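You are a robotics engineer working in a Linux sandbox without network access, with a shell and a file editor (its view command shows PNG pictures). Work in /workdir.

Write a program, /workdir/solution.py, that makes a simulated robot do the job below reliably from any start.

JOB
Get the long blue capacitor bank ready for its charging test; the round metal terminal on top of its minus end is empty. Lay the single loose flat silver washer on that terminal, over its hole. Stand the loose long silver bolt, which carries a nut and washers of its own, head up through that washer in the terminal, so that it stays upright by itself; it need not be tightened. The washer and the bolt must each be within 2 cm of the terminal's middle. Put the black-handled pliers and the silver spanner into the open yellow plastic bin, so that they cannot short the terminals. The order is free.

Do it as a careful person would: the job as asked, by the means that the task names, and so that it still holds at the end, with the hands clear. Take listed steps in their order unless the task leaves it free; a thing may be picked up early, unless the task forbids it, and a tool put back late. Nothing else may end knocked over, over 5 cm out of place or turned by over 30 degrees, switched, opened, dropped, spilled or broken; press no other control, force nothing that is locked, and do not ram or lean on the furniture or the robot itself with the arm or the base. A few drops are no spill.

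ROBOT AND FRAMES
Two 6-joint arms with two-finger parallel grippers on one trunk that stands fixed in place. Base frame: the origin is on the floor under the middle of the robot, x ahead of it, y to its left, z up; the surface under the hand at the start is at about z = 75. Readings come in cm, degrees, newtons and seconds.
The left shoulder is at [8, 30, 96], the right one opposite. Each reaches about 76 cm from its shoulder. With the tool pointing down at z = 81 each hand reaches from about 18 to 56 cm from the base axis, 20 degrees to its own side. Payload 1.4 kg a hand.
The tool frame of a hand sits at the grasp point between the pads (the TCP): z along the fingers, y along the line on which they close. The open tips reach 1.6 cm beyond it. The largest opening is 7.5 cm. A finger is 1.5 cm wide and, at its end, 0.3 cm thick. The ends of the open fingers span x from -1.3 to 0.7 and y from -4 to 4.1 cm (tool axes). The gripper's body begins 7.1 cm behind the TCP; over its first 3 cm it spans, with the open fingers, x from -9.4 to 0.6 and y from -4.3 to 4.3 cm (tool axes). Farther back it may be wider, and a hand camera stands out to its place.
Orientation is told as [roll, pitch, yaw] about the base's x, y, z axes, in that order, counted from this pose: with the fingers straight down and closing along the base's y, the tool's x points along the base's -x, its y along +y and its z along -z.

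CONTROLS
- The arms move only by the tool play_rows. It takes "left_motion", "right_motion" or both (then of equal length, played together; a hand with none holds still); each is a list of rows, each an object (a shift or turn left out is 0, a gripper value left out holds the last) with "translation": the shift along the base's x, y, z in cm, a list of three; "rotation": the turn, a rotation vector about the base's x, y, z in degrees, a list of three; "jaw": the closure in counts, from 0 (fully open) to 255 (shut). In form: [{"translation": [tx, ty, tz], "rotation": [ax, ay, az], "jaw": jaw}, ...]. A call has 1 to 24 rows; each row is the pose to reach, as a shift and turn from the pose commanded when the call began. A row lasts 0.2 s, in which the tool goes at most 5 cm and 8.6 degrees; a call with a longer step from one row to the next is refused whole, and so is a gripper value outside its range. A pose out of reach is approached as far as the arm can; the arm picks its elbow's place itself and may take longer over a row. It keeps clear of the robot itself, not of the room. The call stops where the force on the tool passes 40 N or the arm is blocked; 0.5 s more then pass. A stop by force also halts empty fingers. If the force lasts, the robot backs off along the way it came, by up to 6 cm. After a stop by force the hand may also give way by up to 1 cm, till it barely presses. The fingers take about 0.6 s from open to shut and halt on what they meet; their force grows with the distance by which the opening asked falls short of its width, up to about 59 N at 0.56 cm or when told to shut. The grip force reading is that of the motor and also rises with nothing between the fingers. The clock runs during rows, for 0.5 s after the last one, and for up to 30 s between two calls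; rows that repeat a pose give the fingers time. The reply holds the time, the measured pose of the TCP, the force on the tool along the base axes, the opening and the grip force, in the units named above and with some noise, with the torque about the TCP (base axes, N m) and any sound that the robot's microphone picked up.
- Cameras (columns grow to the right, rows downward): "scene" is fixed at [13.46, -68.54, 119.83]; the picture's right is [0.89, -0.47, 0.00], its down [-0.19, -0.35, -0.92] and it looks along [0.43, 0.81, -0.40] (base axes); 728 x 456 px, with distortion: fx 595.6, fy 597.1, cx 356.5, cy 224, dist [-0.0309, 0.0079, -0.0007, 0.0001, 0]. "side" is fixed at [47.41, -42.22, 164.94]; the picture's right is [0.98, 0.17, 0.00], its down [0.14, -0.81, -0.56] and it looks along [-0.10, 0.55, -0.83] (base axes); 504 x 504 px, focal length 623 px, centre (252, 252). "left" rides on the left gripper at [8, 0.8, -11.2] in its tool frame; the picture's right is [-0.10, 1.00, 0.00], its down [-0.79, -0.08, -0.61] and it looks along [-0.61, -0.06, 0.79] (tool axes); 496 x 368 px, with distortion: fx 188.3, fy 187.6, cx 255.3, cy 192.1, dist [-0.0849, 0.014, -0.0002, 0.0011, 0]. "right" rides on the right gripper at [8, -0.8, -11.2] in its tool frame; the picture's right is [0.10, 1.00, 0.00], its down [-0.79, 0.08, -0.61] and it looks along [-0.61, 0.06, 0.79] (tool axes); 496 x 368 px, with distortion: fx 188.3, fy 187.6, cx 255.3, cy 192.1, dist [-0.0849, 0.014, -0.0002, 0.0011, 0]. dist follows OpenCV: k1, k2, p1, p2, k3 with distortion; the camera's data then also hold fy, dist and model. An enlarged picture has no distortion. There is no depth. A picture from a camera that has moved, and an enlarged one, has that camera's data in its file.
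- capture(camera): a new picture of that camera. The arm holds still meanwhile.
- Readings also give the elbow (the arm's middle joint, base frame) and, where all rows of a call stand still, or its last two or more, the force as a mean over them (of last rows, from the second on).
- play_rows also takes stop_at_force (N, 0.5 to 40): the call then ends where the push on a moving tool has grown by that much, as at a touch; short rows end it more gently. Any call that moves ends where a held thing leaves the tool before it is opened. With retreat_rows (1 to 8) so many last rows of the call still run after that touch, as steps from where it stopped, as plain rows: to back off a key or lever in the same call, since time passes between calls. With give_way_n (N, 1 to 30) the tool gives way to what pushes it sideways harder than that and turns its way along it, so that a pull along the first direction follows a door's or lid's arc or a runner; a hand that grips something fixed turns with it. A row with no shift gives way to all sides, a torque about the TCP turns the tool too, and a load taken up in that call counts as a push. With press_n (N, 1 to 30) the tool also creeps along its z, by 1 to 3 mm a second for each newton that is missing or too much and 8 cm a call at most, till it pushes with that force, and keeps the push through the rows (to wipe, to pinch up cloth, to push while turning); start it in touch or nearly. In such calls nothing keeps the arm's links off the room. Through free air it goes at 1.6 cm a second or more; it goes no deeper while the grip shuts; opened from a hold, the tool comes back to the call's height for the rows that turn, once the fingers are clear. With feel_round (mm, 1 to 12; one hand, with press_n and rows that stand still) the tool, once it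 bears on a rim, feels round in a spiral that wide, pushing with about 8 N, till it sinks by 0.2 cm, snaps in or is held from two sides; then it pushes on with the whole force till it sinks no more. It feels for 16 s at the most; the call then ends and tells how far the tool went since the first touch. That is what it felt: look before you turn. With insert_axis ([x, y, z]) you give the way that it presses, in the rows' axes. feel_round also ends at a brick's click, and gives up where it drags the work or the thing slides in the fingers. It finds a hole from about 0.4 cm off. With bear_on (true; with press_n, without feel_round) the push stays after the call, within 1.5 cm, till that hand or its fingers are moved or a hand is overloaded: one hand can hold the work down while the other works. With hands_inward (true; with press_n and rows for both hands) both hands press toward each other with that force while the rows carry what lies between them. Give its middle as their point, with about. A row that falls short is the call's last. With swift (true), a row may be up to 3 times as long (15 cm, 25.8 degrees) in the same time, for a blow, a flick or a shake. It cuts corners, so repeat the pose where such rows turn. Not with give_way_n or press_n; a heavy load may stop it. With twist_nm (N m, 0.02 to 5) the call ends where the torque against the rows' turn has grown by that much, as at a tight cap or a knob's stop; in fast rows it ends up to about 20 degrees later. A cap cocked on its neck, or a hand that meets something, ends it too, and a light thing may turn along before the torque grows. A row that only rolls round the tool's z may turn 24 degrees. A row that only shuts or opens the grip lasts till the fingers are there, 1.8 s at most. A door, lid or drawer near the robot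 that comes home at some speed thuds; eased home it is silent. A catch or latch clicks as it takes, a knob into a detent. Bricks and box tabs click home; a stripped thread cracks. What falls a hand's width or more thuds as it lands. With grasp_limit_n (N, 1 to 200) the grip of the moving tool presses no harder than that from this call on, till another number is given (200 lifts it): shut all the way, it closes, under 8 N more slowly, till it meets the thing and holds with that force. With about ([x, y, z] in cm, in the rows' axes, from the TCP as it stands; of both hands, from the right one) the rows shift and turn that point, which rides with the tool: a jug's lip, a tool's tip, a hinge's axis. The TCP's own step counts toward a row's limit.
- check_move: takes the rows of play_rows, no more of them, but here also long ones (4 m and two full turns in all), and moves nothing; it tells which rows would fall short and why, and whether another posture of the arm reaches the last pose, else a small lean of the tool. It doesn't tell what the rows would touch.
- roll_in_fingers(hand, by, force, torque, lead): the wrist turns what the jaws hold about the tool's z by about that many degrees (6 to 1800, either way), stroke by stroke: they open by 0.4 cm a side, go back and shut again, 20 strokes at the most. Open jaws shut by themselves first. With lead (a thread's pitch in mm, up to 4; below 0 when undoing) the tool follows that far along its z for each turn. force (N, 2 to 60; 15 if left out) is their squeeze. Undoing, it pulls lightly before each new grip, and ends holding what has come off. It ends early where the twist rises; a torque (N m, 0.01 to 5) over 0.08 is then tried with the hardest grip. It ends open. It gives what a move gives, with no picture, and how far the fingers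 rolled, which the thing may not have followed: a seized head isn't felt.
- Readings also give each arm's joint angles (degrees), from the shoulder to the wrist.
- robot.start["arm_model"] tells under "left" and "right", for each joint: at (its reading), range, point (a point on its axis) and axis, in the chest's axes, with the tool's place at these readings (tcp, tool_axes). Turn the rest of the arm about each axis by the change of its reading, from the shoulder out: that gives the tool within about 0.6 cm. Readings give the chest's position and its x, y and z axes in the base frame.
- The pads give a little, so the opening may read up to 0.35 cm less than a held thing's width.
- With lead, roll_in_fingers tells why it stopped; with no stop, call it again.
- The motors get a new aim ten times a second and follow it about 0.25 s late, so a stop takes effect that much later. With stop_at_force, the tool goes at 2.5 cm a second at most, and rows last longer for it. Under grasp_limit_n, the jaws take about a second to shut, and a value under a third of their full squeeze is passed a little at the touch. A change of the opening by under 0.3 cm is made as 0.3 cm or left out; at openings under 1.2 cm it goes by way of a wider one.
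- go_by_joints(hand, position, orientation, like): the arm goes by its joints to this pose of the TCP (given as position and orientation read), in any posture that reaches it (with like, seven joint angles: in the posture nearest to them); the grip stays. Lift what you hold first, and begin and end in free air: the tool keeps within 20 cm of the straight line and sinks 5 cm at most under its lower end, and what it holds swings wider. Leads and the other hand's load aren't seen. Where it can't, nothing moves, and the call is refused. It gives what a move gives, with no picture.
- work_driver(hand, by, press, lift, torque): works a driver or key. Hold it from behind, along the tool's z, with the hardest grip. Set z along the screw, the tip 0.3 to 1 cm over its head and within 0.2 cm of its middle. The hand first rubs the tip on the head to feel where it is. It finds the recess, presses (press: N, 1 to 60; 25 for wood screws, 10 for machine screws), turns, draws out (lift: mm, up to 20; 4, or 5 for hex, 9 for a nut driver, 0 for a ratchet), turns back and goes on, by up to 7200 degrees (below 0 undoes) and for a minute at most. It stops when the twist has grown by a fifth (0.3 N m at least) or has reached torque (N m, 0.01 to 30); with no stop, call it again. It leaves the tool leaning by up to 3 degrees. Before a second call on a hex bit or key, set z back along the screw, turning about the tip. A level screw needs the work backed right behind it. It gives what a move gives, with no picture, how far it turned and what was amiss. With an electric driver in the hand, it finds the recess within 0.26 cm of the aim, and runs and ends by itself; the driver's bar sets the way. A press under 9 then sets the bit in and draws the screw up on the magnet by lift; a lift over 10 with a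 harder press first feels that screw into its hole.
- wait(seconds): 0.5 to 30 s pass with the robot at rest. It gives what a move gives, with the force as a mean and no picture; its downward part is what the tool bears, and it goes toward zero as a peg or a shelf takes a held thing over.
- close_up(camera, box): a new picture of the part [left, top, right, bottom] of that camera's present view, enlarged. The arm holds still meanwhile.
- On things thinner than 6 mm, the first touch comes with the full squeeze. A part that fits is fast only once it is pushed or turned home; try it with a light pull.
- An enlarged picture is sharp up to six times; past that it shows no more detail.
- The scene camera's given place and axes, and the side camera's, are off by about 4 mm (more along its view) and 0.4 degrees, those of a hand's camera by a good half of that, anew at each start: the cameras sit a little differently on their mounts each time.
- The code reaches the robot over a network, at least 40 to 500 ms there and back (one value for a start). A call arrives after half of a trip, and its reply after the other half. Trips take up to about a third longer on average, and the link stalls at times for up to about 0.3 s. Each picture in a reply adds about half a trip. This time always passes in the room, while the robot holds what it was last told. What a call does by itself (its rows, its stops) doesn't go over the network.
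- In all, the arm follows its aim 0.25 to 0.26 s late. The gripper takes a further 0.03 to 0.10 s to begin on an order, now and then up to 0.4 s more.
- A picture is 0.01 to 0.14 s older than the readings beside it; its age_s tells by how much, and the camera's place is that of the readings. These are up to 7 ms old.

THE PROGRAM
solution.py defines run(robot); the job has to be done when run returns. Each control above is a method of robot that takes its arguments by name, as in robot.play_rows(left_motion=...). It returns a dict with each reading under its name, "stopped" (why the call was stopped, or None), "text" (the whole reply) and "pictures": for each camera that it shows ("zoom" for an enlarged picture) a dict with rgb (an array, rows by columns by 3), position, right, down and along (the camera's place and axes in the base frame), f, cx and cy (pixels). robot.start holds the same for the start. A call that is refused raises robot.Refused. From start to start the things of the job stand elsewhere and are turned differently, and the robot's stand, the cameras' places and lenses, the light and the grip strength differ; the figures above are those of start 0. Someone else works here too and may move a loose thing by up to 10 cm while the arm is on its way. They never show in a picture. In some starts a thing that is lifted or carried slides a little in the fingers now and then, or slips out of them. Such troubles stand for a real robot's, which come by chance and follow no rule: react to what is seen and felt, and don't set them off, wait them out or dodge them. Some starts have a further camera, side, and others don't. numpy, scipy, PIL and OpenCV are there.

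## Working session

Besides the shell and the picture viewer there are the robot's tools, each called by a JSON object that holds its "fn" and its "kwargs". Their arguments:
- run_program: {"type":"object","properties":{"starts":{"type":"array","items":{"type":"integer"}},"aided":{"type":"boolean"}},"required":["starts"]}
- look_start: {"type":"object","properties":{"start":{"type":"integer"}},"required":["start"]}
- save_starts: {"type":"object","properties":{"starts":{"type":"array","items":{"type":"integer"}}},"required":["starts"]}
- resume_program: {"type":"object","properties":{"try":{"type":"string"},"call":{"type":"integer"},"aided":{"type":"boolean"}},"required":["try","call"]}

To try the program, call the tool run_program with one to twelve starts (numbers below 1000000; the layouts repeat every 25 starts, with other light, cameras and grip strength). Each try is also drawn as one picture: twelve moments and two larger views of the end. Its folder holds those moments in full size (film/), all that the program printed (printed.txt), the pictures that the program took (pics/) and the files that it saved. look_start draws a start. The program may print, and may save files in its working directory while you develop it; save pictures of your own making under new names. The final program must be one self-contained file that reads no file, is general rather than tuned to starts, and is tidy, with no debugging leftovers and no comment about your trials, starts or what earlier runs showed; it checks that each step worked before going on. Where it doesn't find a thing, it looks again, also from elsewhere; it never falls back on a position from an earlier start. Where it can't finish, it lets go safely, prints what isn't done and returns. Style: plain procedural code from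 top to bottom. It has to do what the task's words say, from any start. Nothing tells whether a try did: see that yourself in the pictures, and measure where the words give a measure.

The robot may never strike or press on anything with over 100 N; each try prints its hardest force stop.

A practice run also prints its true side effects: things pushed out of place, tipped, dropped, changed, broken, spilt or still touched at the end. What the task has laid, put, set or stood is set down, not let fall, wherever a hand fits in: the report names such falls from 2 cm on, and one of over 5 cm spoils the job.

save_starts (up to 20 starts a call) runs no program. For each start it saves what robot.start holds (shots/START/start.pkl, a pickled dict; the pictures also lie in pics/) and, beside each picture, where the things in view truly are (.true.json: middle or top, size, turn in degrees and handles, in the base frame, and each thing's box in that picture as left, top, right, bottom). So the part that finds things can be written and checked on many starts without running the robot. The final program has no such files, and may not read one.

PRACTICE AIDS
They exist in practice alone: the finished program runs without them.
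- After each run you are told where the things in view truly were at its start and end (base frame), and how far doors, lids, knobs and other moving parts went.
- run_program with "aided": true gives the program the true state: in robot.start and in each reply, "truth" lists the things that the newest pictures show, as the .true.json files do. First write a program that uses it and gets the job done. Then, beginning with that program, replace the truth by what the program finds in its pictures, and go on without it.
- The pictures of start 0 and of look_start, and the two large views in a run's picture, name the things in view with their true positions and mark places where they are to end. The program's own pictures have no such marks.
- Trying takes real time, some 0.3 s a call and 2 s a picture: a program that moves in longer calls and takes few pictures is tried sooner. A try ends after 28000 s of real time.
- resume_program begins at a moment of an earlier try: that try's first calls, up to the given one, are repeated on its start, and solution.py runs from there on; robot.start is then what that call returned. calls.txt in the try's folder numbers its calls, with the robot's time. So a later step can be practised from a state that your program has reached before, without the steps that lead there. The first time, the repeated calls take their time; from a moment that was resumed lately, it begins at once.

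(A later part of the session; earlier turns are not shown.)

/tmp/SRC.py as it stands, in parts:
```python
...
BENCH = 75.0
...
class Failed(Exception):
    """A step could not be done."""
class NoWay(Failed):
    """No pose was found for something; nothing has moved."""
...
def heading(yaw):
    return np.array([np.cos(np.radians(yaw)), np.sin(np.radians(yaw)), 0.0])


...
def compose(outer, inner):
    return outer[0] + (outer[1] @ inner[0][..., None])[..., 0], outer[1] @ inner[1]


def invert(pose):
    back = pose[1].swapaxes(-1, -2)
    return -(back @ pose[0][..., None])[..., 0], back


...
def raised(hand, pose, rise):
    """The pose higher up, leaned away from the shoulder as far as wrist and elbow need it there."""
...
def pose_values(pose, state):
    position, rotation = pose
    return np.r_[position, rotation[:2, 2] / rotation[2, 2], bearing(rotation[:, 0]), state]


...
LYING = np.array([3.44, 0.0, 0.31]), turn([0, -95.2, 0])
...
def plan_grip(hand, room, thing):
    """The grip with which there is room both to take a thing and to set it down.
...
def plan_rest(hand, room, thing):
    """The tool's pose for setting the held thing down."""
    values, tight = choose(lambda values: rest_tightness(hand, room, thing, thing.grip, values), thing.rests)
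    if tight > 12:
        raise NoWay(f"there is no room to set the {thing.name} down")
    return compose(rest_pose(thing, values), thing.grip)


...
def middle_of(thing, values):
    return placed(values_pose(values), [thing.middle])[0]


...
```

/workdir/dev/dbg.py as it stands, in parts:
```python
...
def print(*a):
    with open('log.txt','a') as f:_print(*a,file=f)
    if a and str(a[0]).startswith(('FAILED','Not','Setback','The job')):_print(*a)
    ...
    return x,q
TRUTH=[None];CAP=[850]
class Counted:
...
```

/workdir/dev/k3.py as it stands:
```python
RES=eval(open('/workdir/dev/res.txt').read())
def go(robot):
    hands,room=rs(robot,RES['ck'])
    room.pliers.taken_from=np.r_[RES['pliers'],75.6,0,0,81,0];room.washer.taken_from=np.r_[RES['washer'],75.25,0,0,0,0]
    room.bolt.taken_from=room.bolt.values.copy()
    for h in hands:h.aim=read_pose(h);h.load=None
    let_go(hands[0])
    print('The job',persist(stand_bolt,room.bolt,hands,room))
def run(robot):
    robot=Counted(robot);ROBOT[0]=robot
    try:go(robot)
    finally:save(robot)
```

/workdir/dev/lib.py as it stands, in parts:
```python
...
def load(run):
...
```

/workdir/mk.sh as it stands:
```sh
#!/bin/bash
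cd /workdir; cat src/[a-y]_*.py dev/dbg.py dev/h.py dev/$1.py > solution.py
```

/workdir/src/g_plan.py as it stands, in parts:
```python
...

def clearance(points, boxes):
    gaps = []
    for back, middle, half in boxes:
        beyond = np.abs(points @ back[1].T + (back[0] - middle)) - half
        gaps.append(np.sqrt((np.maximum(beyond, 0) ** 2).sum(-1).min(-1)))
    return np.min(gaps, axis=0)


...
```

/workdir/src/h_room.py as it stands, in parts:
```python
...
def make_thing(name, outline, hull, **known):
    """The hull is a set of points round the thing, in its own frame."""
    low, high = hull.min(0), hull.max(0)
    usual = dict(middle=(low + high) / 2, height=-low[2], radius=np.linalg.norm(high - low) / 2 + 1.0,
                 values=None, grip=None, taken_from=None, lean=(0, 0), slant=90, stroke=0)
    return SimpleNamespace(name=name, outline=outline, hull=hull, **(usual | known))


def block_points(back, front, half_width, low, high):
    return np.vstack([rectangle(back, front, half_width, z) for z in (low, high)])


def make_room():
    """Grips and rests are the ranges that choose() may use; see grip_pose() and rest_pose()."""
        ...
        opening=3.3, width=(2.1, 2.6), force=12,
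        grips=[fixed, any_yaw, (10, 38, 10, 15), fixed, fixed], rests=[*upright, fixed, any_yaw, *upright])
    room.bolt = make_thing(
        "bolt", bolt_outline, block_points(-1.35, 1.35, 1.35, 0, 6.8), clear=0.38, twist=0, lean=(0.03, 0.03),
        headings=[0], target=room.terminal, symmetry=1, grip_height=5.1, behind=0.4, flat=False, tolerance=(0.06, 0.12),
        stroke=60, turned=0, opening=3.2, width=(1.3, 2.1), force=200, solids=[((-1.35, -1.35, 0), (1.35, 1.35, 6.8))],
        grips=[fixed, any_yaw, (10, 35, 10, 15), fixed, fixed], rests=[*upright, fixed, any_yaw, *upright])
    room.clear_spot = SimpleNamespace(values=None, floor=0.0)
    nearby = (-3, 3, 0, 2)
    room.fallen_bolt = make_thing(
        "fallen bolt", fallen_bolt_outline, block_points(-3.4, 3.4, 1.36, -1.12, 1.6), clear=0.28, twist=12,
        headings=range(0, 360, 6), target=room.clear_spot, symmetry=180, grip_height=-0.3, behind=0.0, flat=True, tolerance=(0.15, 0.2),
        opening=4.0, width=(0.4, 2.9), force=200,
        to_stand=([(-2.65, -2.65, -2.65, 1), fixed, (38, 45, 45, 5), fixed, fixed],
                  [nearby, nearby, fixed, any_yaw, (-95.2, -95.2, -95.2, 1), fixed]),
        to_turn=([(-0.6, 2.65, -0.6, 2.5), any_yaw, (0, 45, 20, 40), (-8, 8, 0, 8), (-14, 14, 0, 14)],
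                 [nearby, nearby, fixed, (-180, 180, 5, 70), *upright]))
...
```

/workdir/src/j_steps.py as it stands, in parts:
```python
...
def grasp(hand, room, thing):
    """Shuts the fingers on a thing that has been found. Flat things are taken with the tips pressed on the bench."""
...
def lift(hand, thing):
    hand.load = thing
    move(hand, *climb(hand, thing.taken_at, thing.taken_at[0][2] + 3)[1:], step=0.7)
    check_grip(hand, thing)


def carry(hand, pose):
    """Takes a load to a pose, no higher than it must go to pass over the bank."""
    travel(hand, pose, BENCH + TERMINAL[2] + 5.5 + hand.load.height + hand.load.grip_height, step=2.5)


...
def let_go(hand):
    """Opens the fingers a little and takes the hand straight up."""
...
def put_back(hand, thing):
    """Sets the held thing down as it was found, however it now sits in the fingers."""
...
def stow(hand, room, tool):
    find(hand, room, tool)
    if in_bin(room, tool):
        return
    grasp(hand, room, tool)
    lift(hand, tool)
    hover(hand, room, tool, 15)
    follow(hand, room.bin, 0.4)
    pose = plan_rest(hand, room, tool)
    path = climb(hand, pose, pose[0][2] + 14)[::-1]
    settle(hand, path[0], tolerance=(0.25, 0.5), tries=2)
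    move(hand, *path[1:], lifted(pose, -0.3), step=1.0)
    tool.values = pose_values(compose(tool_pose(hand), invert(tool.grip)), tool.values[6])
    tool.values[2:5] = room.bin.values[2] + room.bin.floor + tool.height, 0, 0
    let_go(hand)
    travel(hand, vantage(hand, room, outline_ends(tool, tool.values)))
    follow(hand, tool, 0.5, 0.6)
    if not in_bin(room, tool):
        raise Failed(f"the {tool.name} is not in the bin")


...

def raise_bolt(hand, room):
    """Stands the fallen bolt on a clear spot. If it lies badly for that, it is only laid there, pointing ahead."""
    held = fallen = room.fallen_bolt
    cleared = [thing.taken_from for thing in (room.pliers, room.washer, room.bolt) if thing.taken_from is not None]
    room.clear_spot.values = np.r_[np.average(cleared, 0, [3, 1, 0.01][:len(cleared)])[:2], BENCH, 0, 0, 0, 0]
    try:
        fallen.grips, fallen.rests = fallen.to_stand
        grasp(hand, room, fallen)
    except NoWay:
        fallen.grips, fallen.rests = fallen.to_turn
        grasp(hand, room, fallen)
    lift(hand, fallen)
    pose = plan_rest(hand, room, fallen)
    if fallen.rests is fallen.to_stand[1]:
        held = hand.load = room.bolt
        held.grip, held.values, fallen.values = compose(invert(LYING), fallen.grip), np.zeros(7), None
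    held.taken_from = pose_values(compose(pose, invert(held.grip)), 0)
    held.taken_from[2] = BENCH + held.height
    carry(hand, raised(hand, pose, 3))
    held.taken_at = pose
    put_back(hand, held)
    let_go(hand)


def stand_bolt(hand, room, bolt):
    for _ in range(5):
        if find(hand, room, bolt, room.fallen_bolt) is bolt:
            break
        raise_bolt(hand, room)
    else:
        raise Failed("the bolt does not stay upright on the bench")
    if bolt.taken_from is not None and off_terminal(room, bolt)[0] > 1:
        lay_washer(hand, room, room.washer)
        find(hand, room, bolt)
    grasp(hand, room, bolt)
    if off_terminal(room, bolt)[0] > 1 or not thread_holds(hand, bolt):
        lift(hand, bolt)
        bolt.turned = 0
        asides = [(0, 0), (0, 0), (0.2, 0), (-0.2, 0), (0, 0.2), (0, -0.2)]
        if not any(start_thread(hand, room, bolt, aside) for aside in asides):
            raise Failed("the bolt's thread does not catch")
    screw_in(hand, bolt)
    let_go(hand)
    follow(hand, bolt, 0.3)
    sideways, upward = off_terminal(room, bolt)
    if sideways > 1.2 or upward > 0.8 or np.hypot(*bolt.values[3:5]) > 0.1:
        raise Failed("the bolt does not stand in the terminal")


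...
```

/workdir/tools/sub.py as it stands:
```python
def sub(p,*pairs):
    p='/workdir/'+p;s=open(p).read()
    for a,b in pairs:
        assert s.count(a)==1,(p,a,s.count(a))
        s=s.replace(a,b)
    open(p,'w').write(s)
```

```bash
cd /workdir && python3 - <<'E'
exec(open('tools/sub.py').read())
s=open('src/h_room.py').read();a=s.index('    nearby = (-3');
s=s[:a]+'''    spot, by_shank = [(0, 5, 3, 2), (-3, 2, 0, 2), fixed], [(-0.6, 2.65, -0.6, 1.5), any_yaw, (0, 45, 20, 30), (-8, 8, 0, 8), (-14, 14, 0, 14)]
    room.fallen_bolt = make_thing(
        "fallen bolt", fallen_bolt_outline, block_points(-3.4, 3.4, 1.36, -1.12, 1.6), clear=0.28, twist=12,
        headings=range(0, 360, 6), target=room.clear_spot, symmetry=180, grip_height=-0.3, behind=0.0, flat=True, tolerance=(0.15, 0.2),
        opening=4.0, width=(0.4, 2.9), force=200,
        moves=[([(-2.65, -2.65, -2.65, 1), fixed, (38, 45, 45, 5), fixed, fixed], [*spot, any_yaw, (-95.2, -95.2, -95.2, 1), fixed]),
               (by_shank, [*spot, (-5, 35, 15, 30), *upright]), (by_shank, [*spot, (-180, 180, 15, 90), *upright])])
    return room
'''
open('src/h_room.py','w').write(s)
s=open('src/j_steps.py').read();a=s.index('def raise_bolt');b=s.index('def stand_bolt')
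s=s[:a]+'''def take_fallen_bolt(hand, room, fallen):
    """Takes it for the best move that there is room for: to stand it, to lay it pointing ahead, or to turn it nearer to that."""
    for fallen.grips, fallen.rests in fallen.moves:
        with suppress(NoWay):
            grasp(hand, room, fallen)
            return
    raise NoWay("there is no room to take the fallen bolt")


def raise_bolt(hand, room):
    """Brings the fallen bolt to the spot that the tools have left clear, upright if it can."""
    held = fallen = room.fallen_bolt
    if room.clear_spot.values is None:
        raise Failed("no clear spot is known for the fallen bolt")
    take_fallen_bolt(hand, room, fallen)
    lift(hand, fallen)
    pose = plan_rest(hand, room, fallen)
    if fallen.rests is fallen.moves[0][1]:
        held = hand.load = room.bolt
        held.grip, held.values, fallen.values = compose(invert(LYING), fallen.grip), np.zeros(7), None
    held.taken_from = pose_values(compose(pose, invert(held.grip)), 0)
    held.taken_from[2] = BENCH + held.height
    carry(hand, raised(hand, pose, 3))
    held.taken_at = pose
    put_back(hand, held)
    let_go(hand)


'''+s[b:]
open('src/j_steps.py','w').write(s)
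sub('src/j_steps.py',('''    lift(hand, tool)
''','''    lift(hand, tool)
    room.clear_spot.values = np.r_[middle_of(tool, tool.taken_from)[:2], BENCH, 0, 0, 0, 0]
'''))
sub('dev/k3.py',("room.pliers.taken_from=np.r_[RES['pliers'],75.6,0,0,81,0]","room.clear_spot.values=np.r_[RES['pliers'],75,0,0,0,0]"))
sub('dev/dbg.py',("CAP=[850]","CAP=[1000]"))
E
echo "dict(ck='/workdir/runs/037_start21/washer.pkl',pliers=(33.8,5.1),washer=(48,5))" > dev/res.txt; ./mk.sh k3
cat > /tmp/f6.py <<'E'
exec(open('/workdir/dev/lib.py').read())
hands,st,_=pickle.load(open('runs/037_start21/washer.pkl','rb'))
_c=choose
def choose(c,r):
    o=_c(c,r);L[0]=o;return o
L=[0]
for sh in eval(sys.argv[1]):
  room=make_room();sh=np.array(sh)
  for k,(v,g) in st['things'].items():getattr(room,k).values=v.copy();getattr(room,k).values[:2]+=sh
  room.bolt.values=None;f=room.fallen_bolt;room.clear_spot.values=np.r_[np.array([33.8,5.1])+sh,75,0,0,0,0]
  for a in range(-120,121,30):
    r=min(4.7,7.3/max(np.cos(np.radians(a-8)),.1)-3.4)
    f.values=np.r_[(np.array([29,20,0])+r*heading(a))[:2]+sh,76.12,0,0,a+180,0];out=[]
    for k in range(4):
      for name,(f.grips,f.rests) in zip(('stand','aim','turn'),f.moves):
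        try:plan_grip(hands[0],room,f);ok=True;break
        except NoWay:ok=False
      v=L[0][0];out.append('%s%s s%.1f p%d ->%d (%.1f)'%(name,'' if ok else ' NO',v[0],v[2],v[8],L[0][1]))
      if not ok or name=='stand':break
      f.values=np.r_[room.clear_spot.values[:2]+v[5:7],76.12,0,0,v[8],0]
    print(sh,a,' | '.join(out),flush=True)
E
python3 /tmp/f6.py "[(0,0),(0,5)]" > /tmp/a.txt & python3 /tmp/f6.py "[(10,-5),(5,5)]" > /tmp/b.txt; wait; cat /tmp/a.txt /tmp/b.txt | cut -c1-150
```

```text
[0 0] -120 aim s-0.6 p14 ->7 (0.6) | stand s-2.6 p44 ->-128 (1.5)
[0 0] -90 aim s-0.6 p1 ->24 (0.6) | stand s-2.6 p44 ->-128 (1.7)
[0 0] -60 aim s-0.6 p0 ->23 (1.9) | stand s-2.6 p44 ->-128 (1.7)
[0 0] -30 turn s-0.2 p45 ->135 (4.7) | aim s-0.6 p1 ->24 (0.6) | stand s-2.6 p44 ->-128 (1.7)
[0 0] 0 turn s-0.1 p45 ->134 (0.7) | aim s-0.6 p1 ->24 (0.6) | stand s-2.6 p44 ->-128 (1.7)
[0 0] 30 turn s0.7 p45 ->142 (1.1) | aim s-0.6 p1 ->24 (0.6) | stand s-2.6 p44 ->-128 (1.7)
[0 0] 60 aim s0.2 p0 ->8 (0.7) | stand s-2.6 p44 ->-128 (1.5)
[0 0] 90 stand s-2.6 p42 ->-130 (2.7)
[0 0] 120 aim s-0.5 p9 ->7 (0.4) | stand s-2.6 p44 ->-128 (1.5)
[0 5] -120 stand s-2.6 p38 ->-123 (3.5)
[0 5] -90 aim s-0.5 p8 ->7 (0.6) | stand s-2.6 p45 ->-119 (1.3)
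[0 5] -60 aim s0.8 p0 ->8 (1.6) | stand s-2.6 p45 ->-119 (1.4)
[0 5] -30 turn s1.6 p44 ->132 (3.2) | aim s-0.6 p0 ->28 (0.6) | stand s-2.6 p45 ->-119 (1.6)
[0 5] 0 turn NO s-0.6 p0 ->29 (12.8)
[0 5] 30 turn s1.0 p45 ->136 (1.5) | aim s-0.6 p0 ->28 (0.6) | stand s-2.6 p45 ->-119 (1.6)
[0 5] 60 aim s0.2 p0 ->8 (0.8) | stand s-2.6 p45 ->-119 (1.4)
[0 5] 90 aim s-0.6 p11 ->7 (0.5) | stand s-2.6 p45 ->-119 (1.3)
[0 5] 120 stand s-2.6 p42 ->-121 (3.0)
[10 -5] -120 stand s-2.6 p39 ->-140 (3.1)
[10 -5] -90 aim s-0.6 p0 ->28 (0.7) | stand s-2.6 p45 ->-139 (2.0)
[10 -5] -60 aim s-0.6 p0 ->27 (2.1) | stand s-2.6 p45 ->-139 (2.0)
[10 -5] -30 turn s0.7 p45 ->128 (0.9) | aim s-0.6 p8 ->29 (1.2) | stand s-2.6 p45 ->-139 (2.0)
[10 -5] 0 turn s0.0 p45 ->135 (0.6) | aim s-0.6 p8 ->29 (1.2) | stand s-2.6 p45 ->-139 (2.0)
[10 -5] 30 turn s0.7 p45 ->142 (1.0) | aim s-0.6 p8 ->29 (1.2) | stand s-2.6 p45 ->-139 (2.0)
[10 -5] 60 turn s0.6 p45 ->143 (1.8) | aim s-0.6 p8 ->29 (1.2) | stand s-2.6 p45 ->-139 (2.0)
[10 -5] 90 stand s-2.6 p44 ->-139 (2.8)
[10 -5] 120 stand s-2.6 p45 ->-139 (1.8)
[5 5] -120 stand s-2.6 p43 ->-120 (2.0)
[5 5] -90 aim s-0.6 p11 ->7 (0.6) | stand s-2.6 p45 ->-120 (1.4)
[5 5] -60 aim s0.4 p0 ->7 (1.4) | stand s-2.6 p45 ->-120 (1.4)
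[5 5] -30 turn s0.7 p45 ->130 (0.8) | aim s-0.6 p0 ->33 (0.7) | stand s-2.6 p45 ->-120 (1.7)
[5 5] 0 turn s0.0 p45 ->139 (0.5) | aim s-0.6 p0 ->33 (0.7) | stand s-2.6 p45 ->-120 (1.7)
[5 5] 30 turn s0.7 p45 ->142 (0.9) | aim s-0.6 p0 ->33 (0.7) | stand s-2.6 p45 ->-120 (1.7)
[5 5] 60 aim s0.2 p0 ->8 (0.8) | stand s-2.6 p45 ->-120 (1.4)
[5 5] 90 stand s-2.6 p38 ->-123 (6.2)
[5 5] 120 stand s-2.6 p45 ->-120 (1.8)
```

```bash
cd /workdir && python3 - <<'E'
exec(open('tools/sub.py').read())
sub('src/g_plan.py',('''def clearance(points, boxes):
''','''def clearance(points, boxes):
    """The least distance from the points to the boxes; negative where one is inside."""
'''),('gaps.append(np.sqrt((np.maximum(beyond, 0) ** 2).sum(-1).min(-1)))','gaps.append(np.sqrt((np.maximum(beyond, 0) ** 2).sum(-1).min(-1)) + np.minimum(beyond.max(-1).min(-1), 0))'))
E
./mk.sh k3; time python3 /tmp/f6.py "[(0,5)]"
```

```text
[0 5] -120 stand s-2.6 p38 ->-123 (3.5)
[0 5] -90 aim s-0.5 p8 ->7 (0.6) | stand s-2.6 p45 ->-119 (1.3)
[0 5] -60 aim s0.8 p0 ->7 (1.6) | stand s-2.6 p45 ->-119 (1.3)
[0 5] -30 turn s1.3 p44 ->128 (3.5) | aim s-0.6 p0 ->28 (0.6) | stand s-2.6 p45 ->-119 (1.6)
[0 5] 0 turn s0.2 p45 ->134 (1.8) | aim s-0.6 p0 ->28 (0.6) | stand s-2.6 p45 ->-119 (1.6)
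[0 5] 30 turn s1.0 p45 ->140 (1.5) | aim s-0.6 p0 ->28 (0.6) | stand s-2.6 p45 ->-119 (1.6)
[0 5] 60 aim s0.2 p0 ->8 (0.8) | stand s-2.6 p45 ->-119 (1.4)
[0 5] 90 aim s-0.6 p11 ->7 (0.5) | stand s-2.6 p45 ->-119 (1.3)
[0 5] 120 stand s-2.6 p42 ->-121 (3.0)
real	2m26.470s
user	2m25.288s
sys	0m0.872s
```

{"fn": "resume_program", "kwargs": {"try": "037_start21", "call": 274, "aided": true}}

```text
start 21: the program ran to its end; ended at 1151 s after 493 calls; force stops 0; side effects: minus bolt tipped; picture: runs/039_start21/film.png
truly, at the start (base frame, cm): washer middle [48.0, 5.0, 75.1], turned -90.0 degrees; supercapacitor bank middle [38.5, 29.9, 82.1], turned -82.0 degrees; minus terminal bolt middle [29.0, 20.0, 78.4], turned -90.0 degrees; pliers middle [33.8, 5.1, 75.6], turned 81.0 degrees; parts bin middle [48.0, -17.0, 81.2], turned -90.0 degrees; spanner middle [29.6, -16.2, 75.4], turned 89.0 degrees; marker pen middle [42.0, -39.0, 75.9], turned 7.0 degrees; minus terminal nut middle [29.0, 20.0, 76.5], turned to 90.0 degrees (shut 0.0, open 12470.0); minus terminal washer middle [29.0, 20.0, 75.8], slid to -0.02 (shut 0.0, open 4.3); plus terminal washer middle [36.3, 45.6, 89.4], slid to -0.0 (shut 0.0, open 2.7); plus spring washer middle [36.3, 45.6, 89.6], slid to 0.03 (shut 0.0, open 2.8); plus terminal nut middle [36.3, 45.6, 90.0], turned to 90.0 degrees (shut 0.0, open 7862.0); plus terminal bolt middle [36.3, 45.6, 91.1], turned -82.0 degrees; glass fuse middle [52.0, -28.5, 75.3], turned -65.0 degrees; pen middle [40.0, -46.0, 75.5], turned -6.0 degrees; ceramic fuse middle [56.0, -29.7, 75.3], turned -105.0 degrees
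truly, at the end (base frame, cm): washer middle [40.9, 13.3, 89.4], turned -107.0 degrees; supercapacitor bank middle [38.5, 29.9, 82.1], turned -82.0 degrees; minus terminal bolt middle [37.3, 2.7, 76.1], turned 86.0 degrees; pliers middle [47.8, -17.0, 76.5], turned 1.0 degrees; parts bin middle [48.0, -17.0, 81.2], turned -90.0 degrees; spanner middle [47.6, -19.6, 75.8], turned -4.0 degrees; minus terminal nut middle [39.1, 2.9, 76.3], turned to 89.0 degrees (shut 0.0, open 12470.0); minus spring washer middle [39.6, 2.9, 76.4], slid to 0.03 (shut 0.0, open 4.4); minus terminal washer middle [39.8, 3.0, 76.4], slid to -0.0 (shut 0.0, open 4.3); black alligator clip lever middle [40.2, -1.0, 75.6], turned to -0.0 degrees (shut 0.0, open 38.0); black alligator clip middle [40.9, -0.7, 75.6], turned 138.0 degrees; plus terminal bolt middle [36.3, 45.6, 91.1], turned -82.0 degrees; plus terminal nut middle [36.3, 45.6, 90.0], turned to 90.0 degrees (shut 0.0, open 7862.0); unmarked bare wire end middle [43.9, 20.4, 75.1], turned -90.0 degrees; plus terminal washer middle [36.3, 45.6, 89.4], slid to -0.0 (shut 0.0, open 2.7); black clip lead middle [53.7, 9.3, 75.2]
truly, parts that move: minus terminal nut turns from 0 (shut) to 12470 (open) degrees: 90 at the start, 89 to 90 on the way, 89 at the end; minus terminal washer slides from 0 (shut) to 43 (open) mm: -0.2 at the start, -0.2 to 0 on the way, -0 at the end; plus terminal washer slides from 0 (shut) to 27 (open) mm: -0 at the start, -0 to -0 on the way, -0 at the end; plus spring washer slides from 0 (shut) to 28 (open) mm: 0.3 at the start, 0.3 to 0.3 on the way, 0.3 at the end; plus terminal nut turns from 0 (shut) to 7862 (open) degrees: 90 at the start, 90 to 90 on the way, 90 at the end; minus spring washer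 slides from 0 (shut) to 44 (open) mm: 0.3 at the start, 0.3 to 0.3 on the way, 0.3 at the end; black alligator clip lever turns from 0 (shut) to 38 (open) degrees: -0 at the start, -0 to -0 on the way, -0 at the end; pliers handle turns from 0 (shut) to 34 (open) degrees: 0.1 at the start, 0.1 to 0.1 on the way, 0.1 at the end
Setback with the bolt: the left arm stopped: stopped in row 11 (left hand): the held thing left the tool; the commanded pose is now the measured one.
Setback with the bolt: the left arm stopped: out of reach.
Setback with the bolt: there is no room to set the fallen bolt down.
Setback with the bolt: the right arm stopped: out of reach.
Setback with the bolt: the right arm stopped: out of reach.
Setback with the bolt: the right arm stopped: out of reach.
Setback with the bolt: the right arm stopped: out of reach.
Setback with the bolt: the right arm stopped: out of reach.
The job False
```

```bash
cd /workdir && cut -c1-230 runs/039_start21/log.txt | grep -v ' ok .*w [34]' | head -90
```

```text
  247 bolt MISS 0.11 [27.38 19.44 74.92 -0.01  0.01  0.    0.  ] d [-1.46 -0.56 -0.08  0.  ] w 1.61 tip [26.92 20.74 99.36] [32.4, 16.7, 76.1] -139.0 95
  250 bolt MISS 0.25 [40.43 13.32 89.15 -0.03 -0.04  0.    0.  ] d [-0.39 -0.11 -0.35  0.  ] w 1.61 tip [ 39.29  14.21 100.4 ] [32.4, 16.7, 76.1] -139.0 95
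  259 bolt MISS 0.11 [39.63 32.18 74.91  0.04 -0.02  0.    0.  ] d [-0.04 -0.32 -0.09  0.  ] w 1.61 tip [37.37 32.25 99.44] [32.4, 16.7, 76.1] -139.0 95
  262 fallen bolt ok   0.42 [ 32.29  16.47  75.68   0.     0.   136.53   0.  ] d [ 0.13  0.14 -0.44  4.53] w 1.61 tip [30.66 17.31 99.3 ] [32.4, 16.7, 76.1] -139.0 95
  plan [  -2.6    0.    45.     0.     0.     3.     0.     0.  -128.7  -95.2    0. ] 3617.8
  plan [   1.1 -111.7   35.1    8.   -13.8    1.    -3.     0.    35.     0.     0. ] 6.6
     settle 1 [0.07 0.02 0.01]
     settle 2 [-0.05  0.01 -0.03]
     settle 1 [-0.02  0.01 -0.01]
  282 fallen bolt held 0.19 0.19 [ 31.79  16.24  76.33   0.05  -0.06 120.46   0.  ] w 2.26 in [-1.31  0.08  1.42] [32.2, 16.8, 76.3] 93
   call 283 play_rows stopped: stopped in row 11 (left hand): the held thing left the tool; the commanded pose is now the measured one
Setback with the bolt: the left arm stopped: stopped in row 11 (left hand): the held thing left the tool; the commanded pose is now the measured one.
  296 fallen bolt ok   0.47 [ 32.19  16.05  75.64   0.     0.   141.68   0.  ] d [-0.27 -0.35 -0.48 21.22] w 7.47 tip [30.79 17.37 99.31] [32.3, 16.3, 76.1] -159.0 95
  plan [  -2.6    0.    45.     0.     0.     3.     0.     0.  -128.7  -95.2    0. ] 3617.8
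  plan [ -0.6 182.9  40.7   8.   12.3   2.1  -3.    0.   35.    0.    0. ] 7.7
     settle 1 [ 0.09 -0.05  0.  ]
     settle 2 [-0.04  0.11 -0.02]
     settle 1 [ 0.11 -0.02  0.11]
Setback with the bolt: the left arm stopped: out of reach.
matches [703, 793]
  409 bolt MISS 0.16 [45.63 30.33 74.82 -0.03 -0.04  0.    0.  ] d [-1.53  0.66 -0.18  0.  ] w 7.5 tip [42.96 30.27 98.98] [32.3, 16.3, 76.1] -159.0 95
  412 fallen bolt ok   0.47 [ 32.42  15.88  75.65   0.     0.   141.68   0.  ] d [-0.02 -0.43 -0.63 -0.5 ] w 7.5 tip [30.29 17.68 98.68] [32.3, 16.3, 76.1] -159.0 95
  plan [  -2.6    0.    45.     0.     0.     3.     0.     0.  -128.7  -95.2    0. ] 3617.8
  plan [  1.2 -96.   35.6   8.  -12.7   0.8  -3.    0.   34.9   0.    0. ] 6.7
     settle 3 [ 0.36 -0.41  0.41]
     settle 7 [ 0.37 -0.46  0.47]
     settle 7 [ 0.29 -0.37  0.4 ]
  445 fallen bolt held 0.30 0.25 [ 31.54  15.47  75.68   0.08  -0.04 133.26   0.  ] w 2.64 in [-1.66 -0.06  2.11] [32.1, 15.9, 76.2] 96
  449 fallen bolt held 0.36 0.34 [ 32.27  15.33  77.89   0.09  -0.07 129.57   0.  ] w 2.6 in [-2.09 -0.26  2.62] [32.3, 16.5, 78.2] 96
  plan [ 0. -3.  0. 35.  0.  0.] 78.9
Setback with the bolt: there is no room to set the fallen bolt down.
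  452 fallen bolt held 0.35 0.34 [ 32.13  15.26  77.91   0.09  -0.07 126.24   0.  ] w 2.6 in [-2.08 -0.4   2.57] [32.3, 16.5, 78.2] 96
matches [771, 837]
  549 fallen bolt MISS 0.28 [ 31.2   15.82  78.26   0.09  -0.07 158.19   0.  ] d [-0.93  0.56  0.35 31.95] w 7.5 tip [28.37  8.37 99.57] [31.6, 17.1, 76.1] 74.0 95
  552 bolt MISS 0.20 [40.35 12.59 89.41 -0.03 -0.07  0.    0.  ] d [-0.47 -0.84 -0.08  0.  ] w 7.5 tip [ 37.55   9.36 100.48] [31.6, 17.1, 76.1] 74.0 95
  561 bolt MISS 0.14 [34.44 50.93 75.92  0.04  0.05  0.    0.  ] d [0.1  0.76 0.92 0.  ] w 7.5 tip [25.85 26.9  99.05] [31.6, 17.1, 76.1] 74.0 95
  570 bolt MISS 0.20 [40.58 13.11 88.75 -0.01 -0.04  0.    0.  ] d [-0.42  0.11 -0.3   0.  ] w 7.5 tip [37.97  9.2  99.5 ] [31.6, 17.1, 76.1] 74.0 95
  573 bolt MISS 0.16 [34.76  5.62 89.41 -0.03  0.02  0.    0.  ] d [-0.74  1.46  0.36  0.  ] w 7.5 tip [33.87  2.63 99.23] [31.6, 17.1, 76.1] 74.0 95
  582 bolt MISS 0.16 [54.58 17.19 74.52 -0.03  0.03  0.    0.  ] d [ 0.08  1.02 -0.48  0.  ] w 7.5 tip [44.12  5.86 99.98] [31.6, 17.1, 76.1] 74.0 95
  585 fallen bolt MISS 0.14 [ 60.68  15.99  75.8    0.     0.   532.99   0.  ] d [  0.35  -1.01  -0.32 184.99] w 7.5 tip [ 46.84   5.41 100.  ] [31.6, 17.1, 76.1] 74.0 95
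  588 bolt MISS 0.14 [50.41 11.07 75.31 -0.05 -0.04  0.    0.  ] d [0.08 0.57 0.31 0.  ] w 7.5 tip [42.46  2.96 98.71] [31.6, 17.1, 76.1] 74.0 95
  591 fallen bolt MISS 0.24 [ 65.9   16.73  75.09   0.     0.   175.76   0.  ] d [ 0.57  0.56 -1.03  1.76] w 7.5 tip [49.75  4.07 99.96] [31.6, 17.1, 76.1] 74.0 95
  601 bolt MISS 0.08 [37.37 19.74 75.07  0.03 -0.    0.    0.  ] d [-0.3   0.07  0.07  0.  ] w 7.5 tip [28.45 12.06 98.91] [31.6, 17.1, 76.1] 74.0 95
  604 fallen bolt ok   0.50 [ 31.8   17.42  75.63   0.     0.   513.91   0.  ] d [ -0.2    1.25  -0.49 177.91] w 7.5 tip [27.79  8.88 99.49] [31.6, 17.1, 76.1] 74.0 95
  plan [  -2.6    0.    42.     0.     0.     2.8   -0.1    0.  -210.   -95.2    0. ] 1977.2
  plan [  1.2 -72.5  20.4  -8.  -14.    3.3  -1.4   0.    3.6   0.    0. ] 4.9
     settle 2 [-0.05  0.02 -0.12]
     settle 3 [-0.04  0.04  0.03]
     settle 1 [-0.   -0.   -0.07]
  627 fallen bolt held 0.36 0.36 [ 31.67  17.1   76.33  -0.04   0.03 150.97   0.  ] w 2.2 in [ 1.21 -0.98  0.21] [31.8, 17.3, 76.2] 94
  632 fallen bolt held 0.40 0.39 [ 31.72  17.29  78.77  -0.02   0.03 152.     0.  ] w 2.2 in [ 1.14 -1.03  0.36] [31.8, 17.3, 78.6] 94
  plan [ 2.9 -1.8  0.  11.9  0.   0. ] 0.8
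  637 fallen bolt held 0.31 0.31 [36.61  3.71 79.63  0.04 -0.   10.98  0.  ] w 2.2 in [ 1.17 -0.97  0.33] [36.8, 4.0, 79.7] 95
     settle 1 [ 0.05  0.03 -0.03]
  642 fallen bolt held 0.28 0.05 [36.54  3.4  77.25  0.01 -0.01 11.71  0.  ] w 2.17 in [ 1.24 -0.88  0.2 ] [37.0, 3.5, 77.2] 97
     settle 3 [-0.02 -0.03 -0.2 ]
  648 fallen bolt held 0.29 0.18 [36.92  3.27 76.24  0.02 -0.01 11.37  0.  ] w 2.17 in [ 1.13 -0.9   0.33] [37.2, 3.5, 76.2] 97
     settle 3 [-0.14 -0.01 -0.38]
  plan [ -2.6   0.   45.    0.    0.    2.8  -0.1   0.  148.6 -95.2   0. ] 1.9
     settle 1 [-0.05  0.04 -0.09]
     settle 1 [ 0.    0.04 -0.04]
     settle 1 [ 0.07  0.05 -0.12]
  676 fallen bolt held 0.37 0.33 [36.82  2.32 76.18  0.01  0.01  6.11  0.  ] w 1.61 in [-2.55 -0.01  3.19] [37.3, 2.6, 76.2] 96
Setback with the bolt: the right arm stopped: out of reach.
  685 fallen bolt held 0.36 0.34 [37.33  2.37 76.12  0.01  0.    5.86  0.  ] w 1.61 in [-2.88 -0.    3.6 ] [37.3, 2.5, 76.2] 96
Setback with the bolt: the right arm stopped: out of reach.
Setback with the bolt: the right arm stopped: out of reach.
Setback with the bolt: the right arm stopped: out of reach.
Setback with the bolt: the right arm stopped: out of reach.
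The job False
```

```bash
cd /workdir; ls; wc -l src/*.py dev/*.py; cat mk.sh; cat dev/k3.py; cat dev/res.txt
```

```text
dev
layouts.py
mk.sh
pics
runs
shots
solution.py
src
src_old1
src_old2
src_old3
src_old4
start0
tools
   114 src/a_head.py
   223 src/b_arm.py
   187 src/c_cam.py
    88 src/d_fit.py
   111 src/e_things.py
    91 src/f_find.py
   138 src/g_plan.py
    60 src/h_room.py
   137 src/i_see.py
   293 src/j_steps.py
    11 src/z_run.py
    45 dev/base.py
     7 dev/binfit.py
    21 dev/bolt2.py
    70 dev/cal1.py
    57 dev/cal2.py
    46 dev/dbg.py
    32 dev/e1.py
    12 dev/e10.py
     8 dev/e11.py
    13 dev/e2.py
    30 dev/e3.py
    36 dev/e4.py
    46 dev/e5.py
    13 dev/e6.py
    57 dev/e7.py
    17 dev/e8.py
    23 dev/e9.py
     7 dev/f1.py
    10 dev/f2.py
    31 dev/f3.py
    27 dev/fit.py
    33 dev/fittest.py
    24 dev/g1.py
    13 dev/g2.py
    13 dev/g3.py
    58 dev/h.py
    19 dev/k1.py
    10 dev/k2.py
    12 dev/k3.py
    29 dev/lib.py
    40 dev/mv.py
    32 dev/plantest.py
    16 dev/pnp0.py
    12 dev/pt2.py
    10 dev/reach.py
    17 dev/recal.py
    14 dev/rect.py
    39 dev/refine.py
    24 dev/seat.py
    73 dev/sfm.py
    12 dev/v.py
  2561 total
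#!/bin/bash
cd /workdir; cat src/[a-y]_*.py dev/dbg.py dev/h.py dev/$1.py > solution.py
RES=eval(open('/workdir/dev/res.txt').read())
def go(robot):
    hands,room=rs(robot,RES['ck'])
    room.clear_spot.values=np.r_[RES['pliers'],75,0,0,0,0];room.washer.taken_from=np.r_[RES['washer'],75.25,0,0,0,0]
    room.bolt.taken_from=room.bolt.values.copy()
    for h in hands:h.aim=read_pose(h);h.load=None
    let_go(hands[0])
    print('The job',persist(stand_bolt,room.bolt,hands,room))
def run(robot):
    robot=Counted(robot);ROBOT[0]=robot
    try:go(robot)
    finally:save(robot)
dict(ck='/workdir/runs/037_start21/washer.pkl',pliers=(33.8,5.1),washer=(48,5))
```

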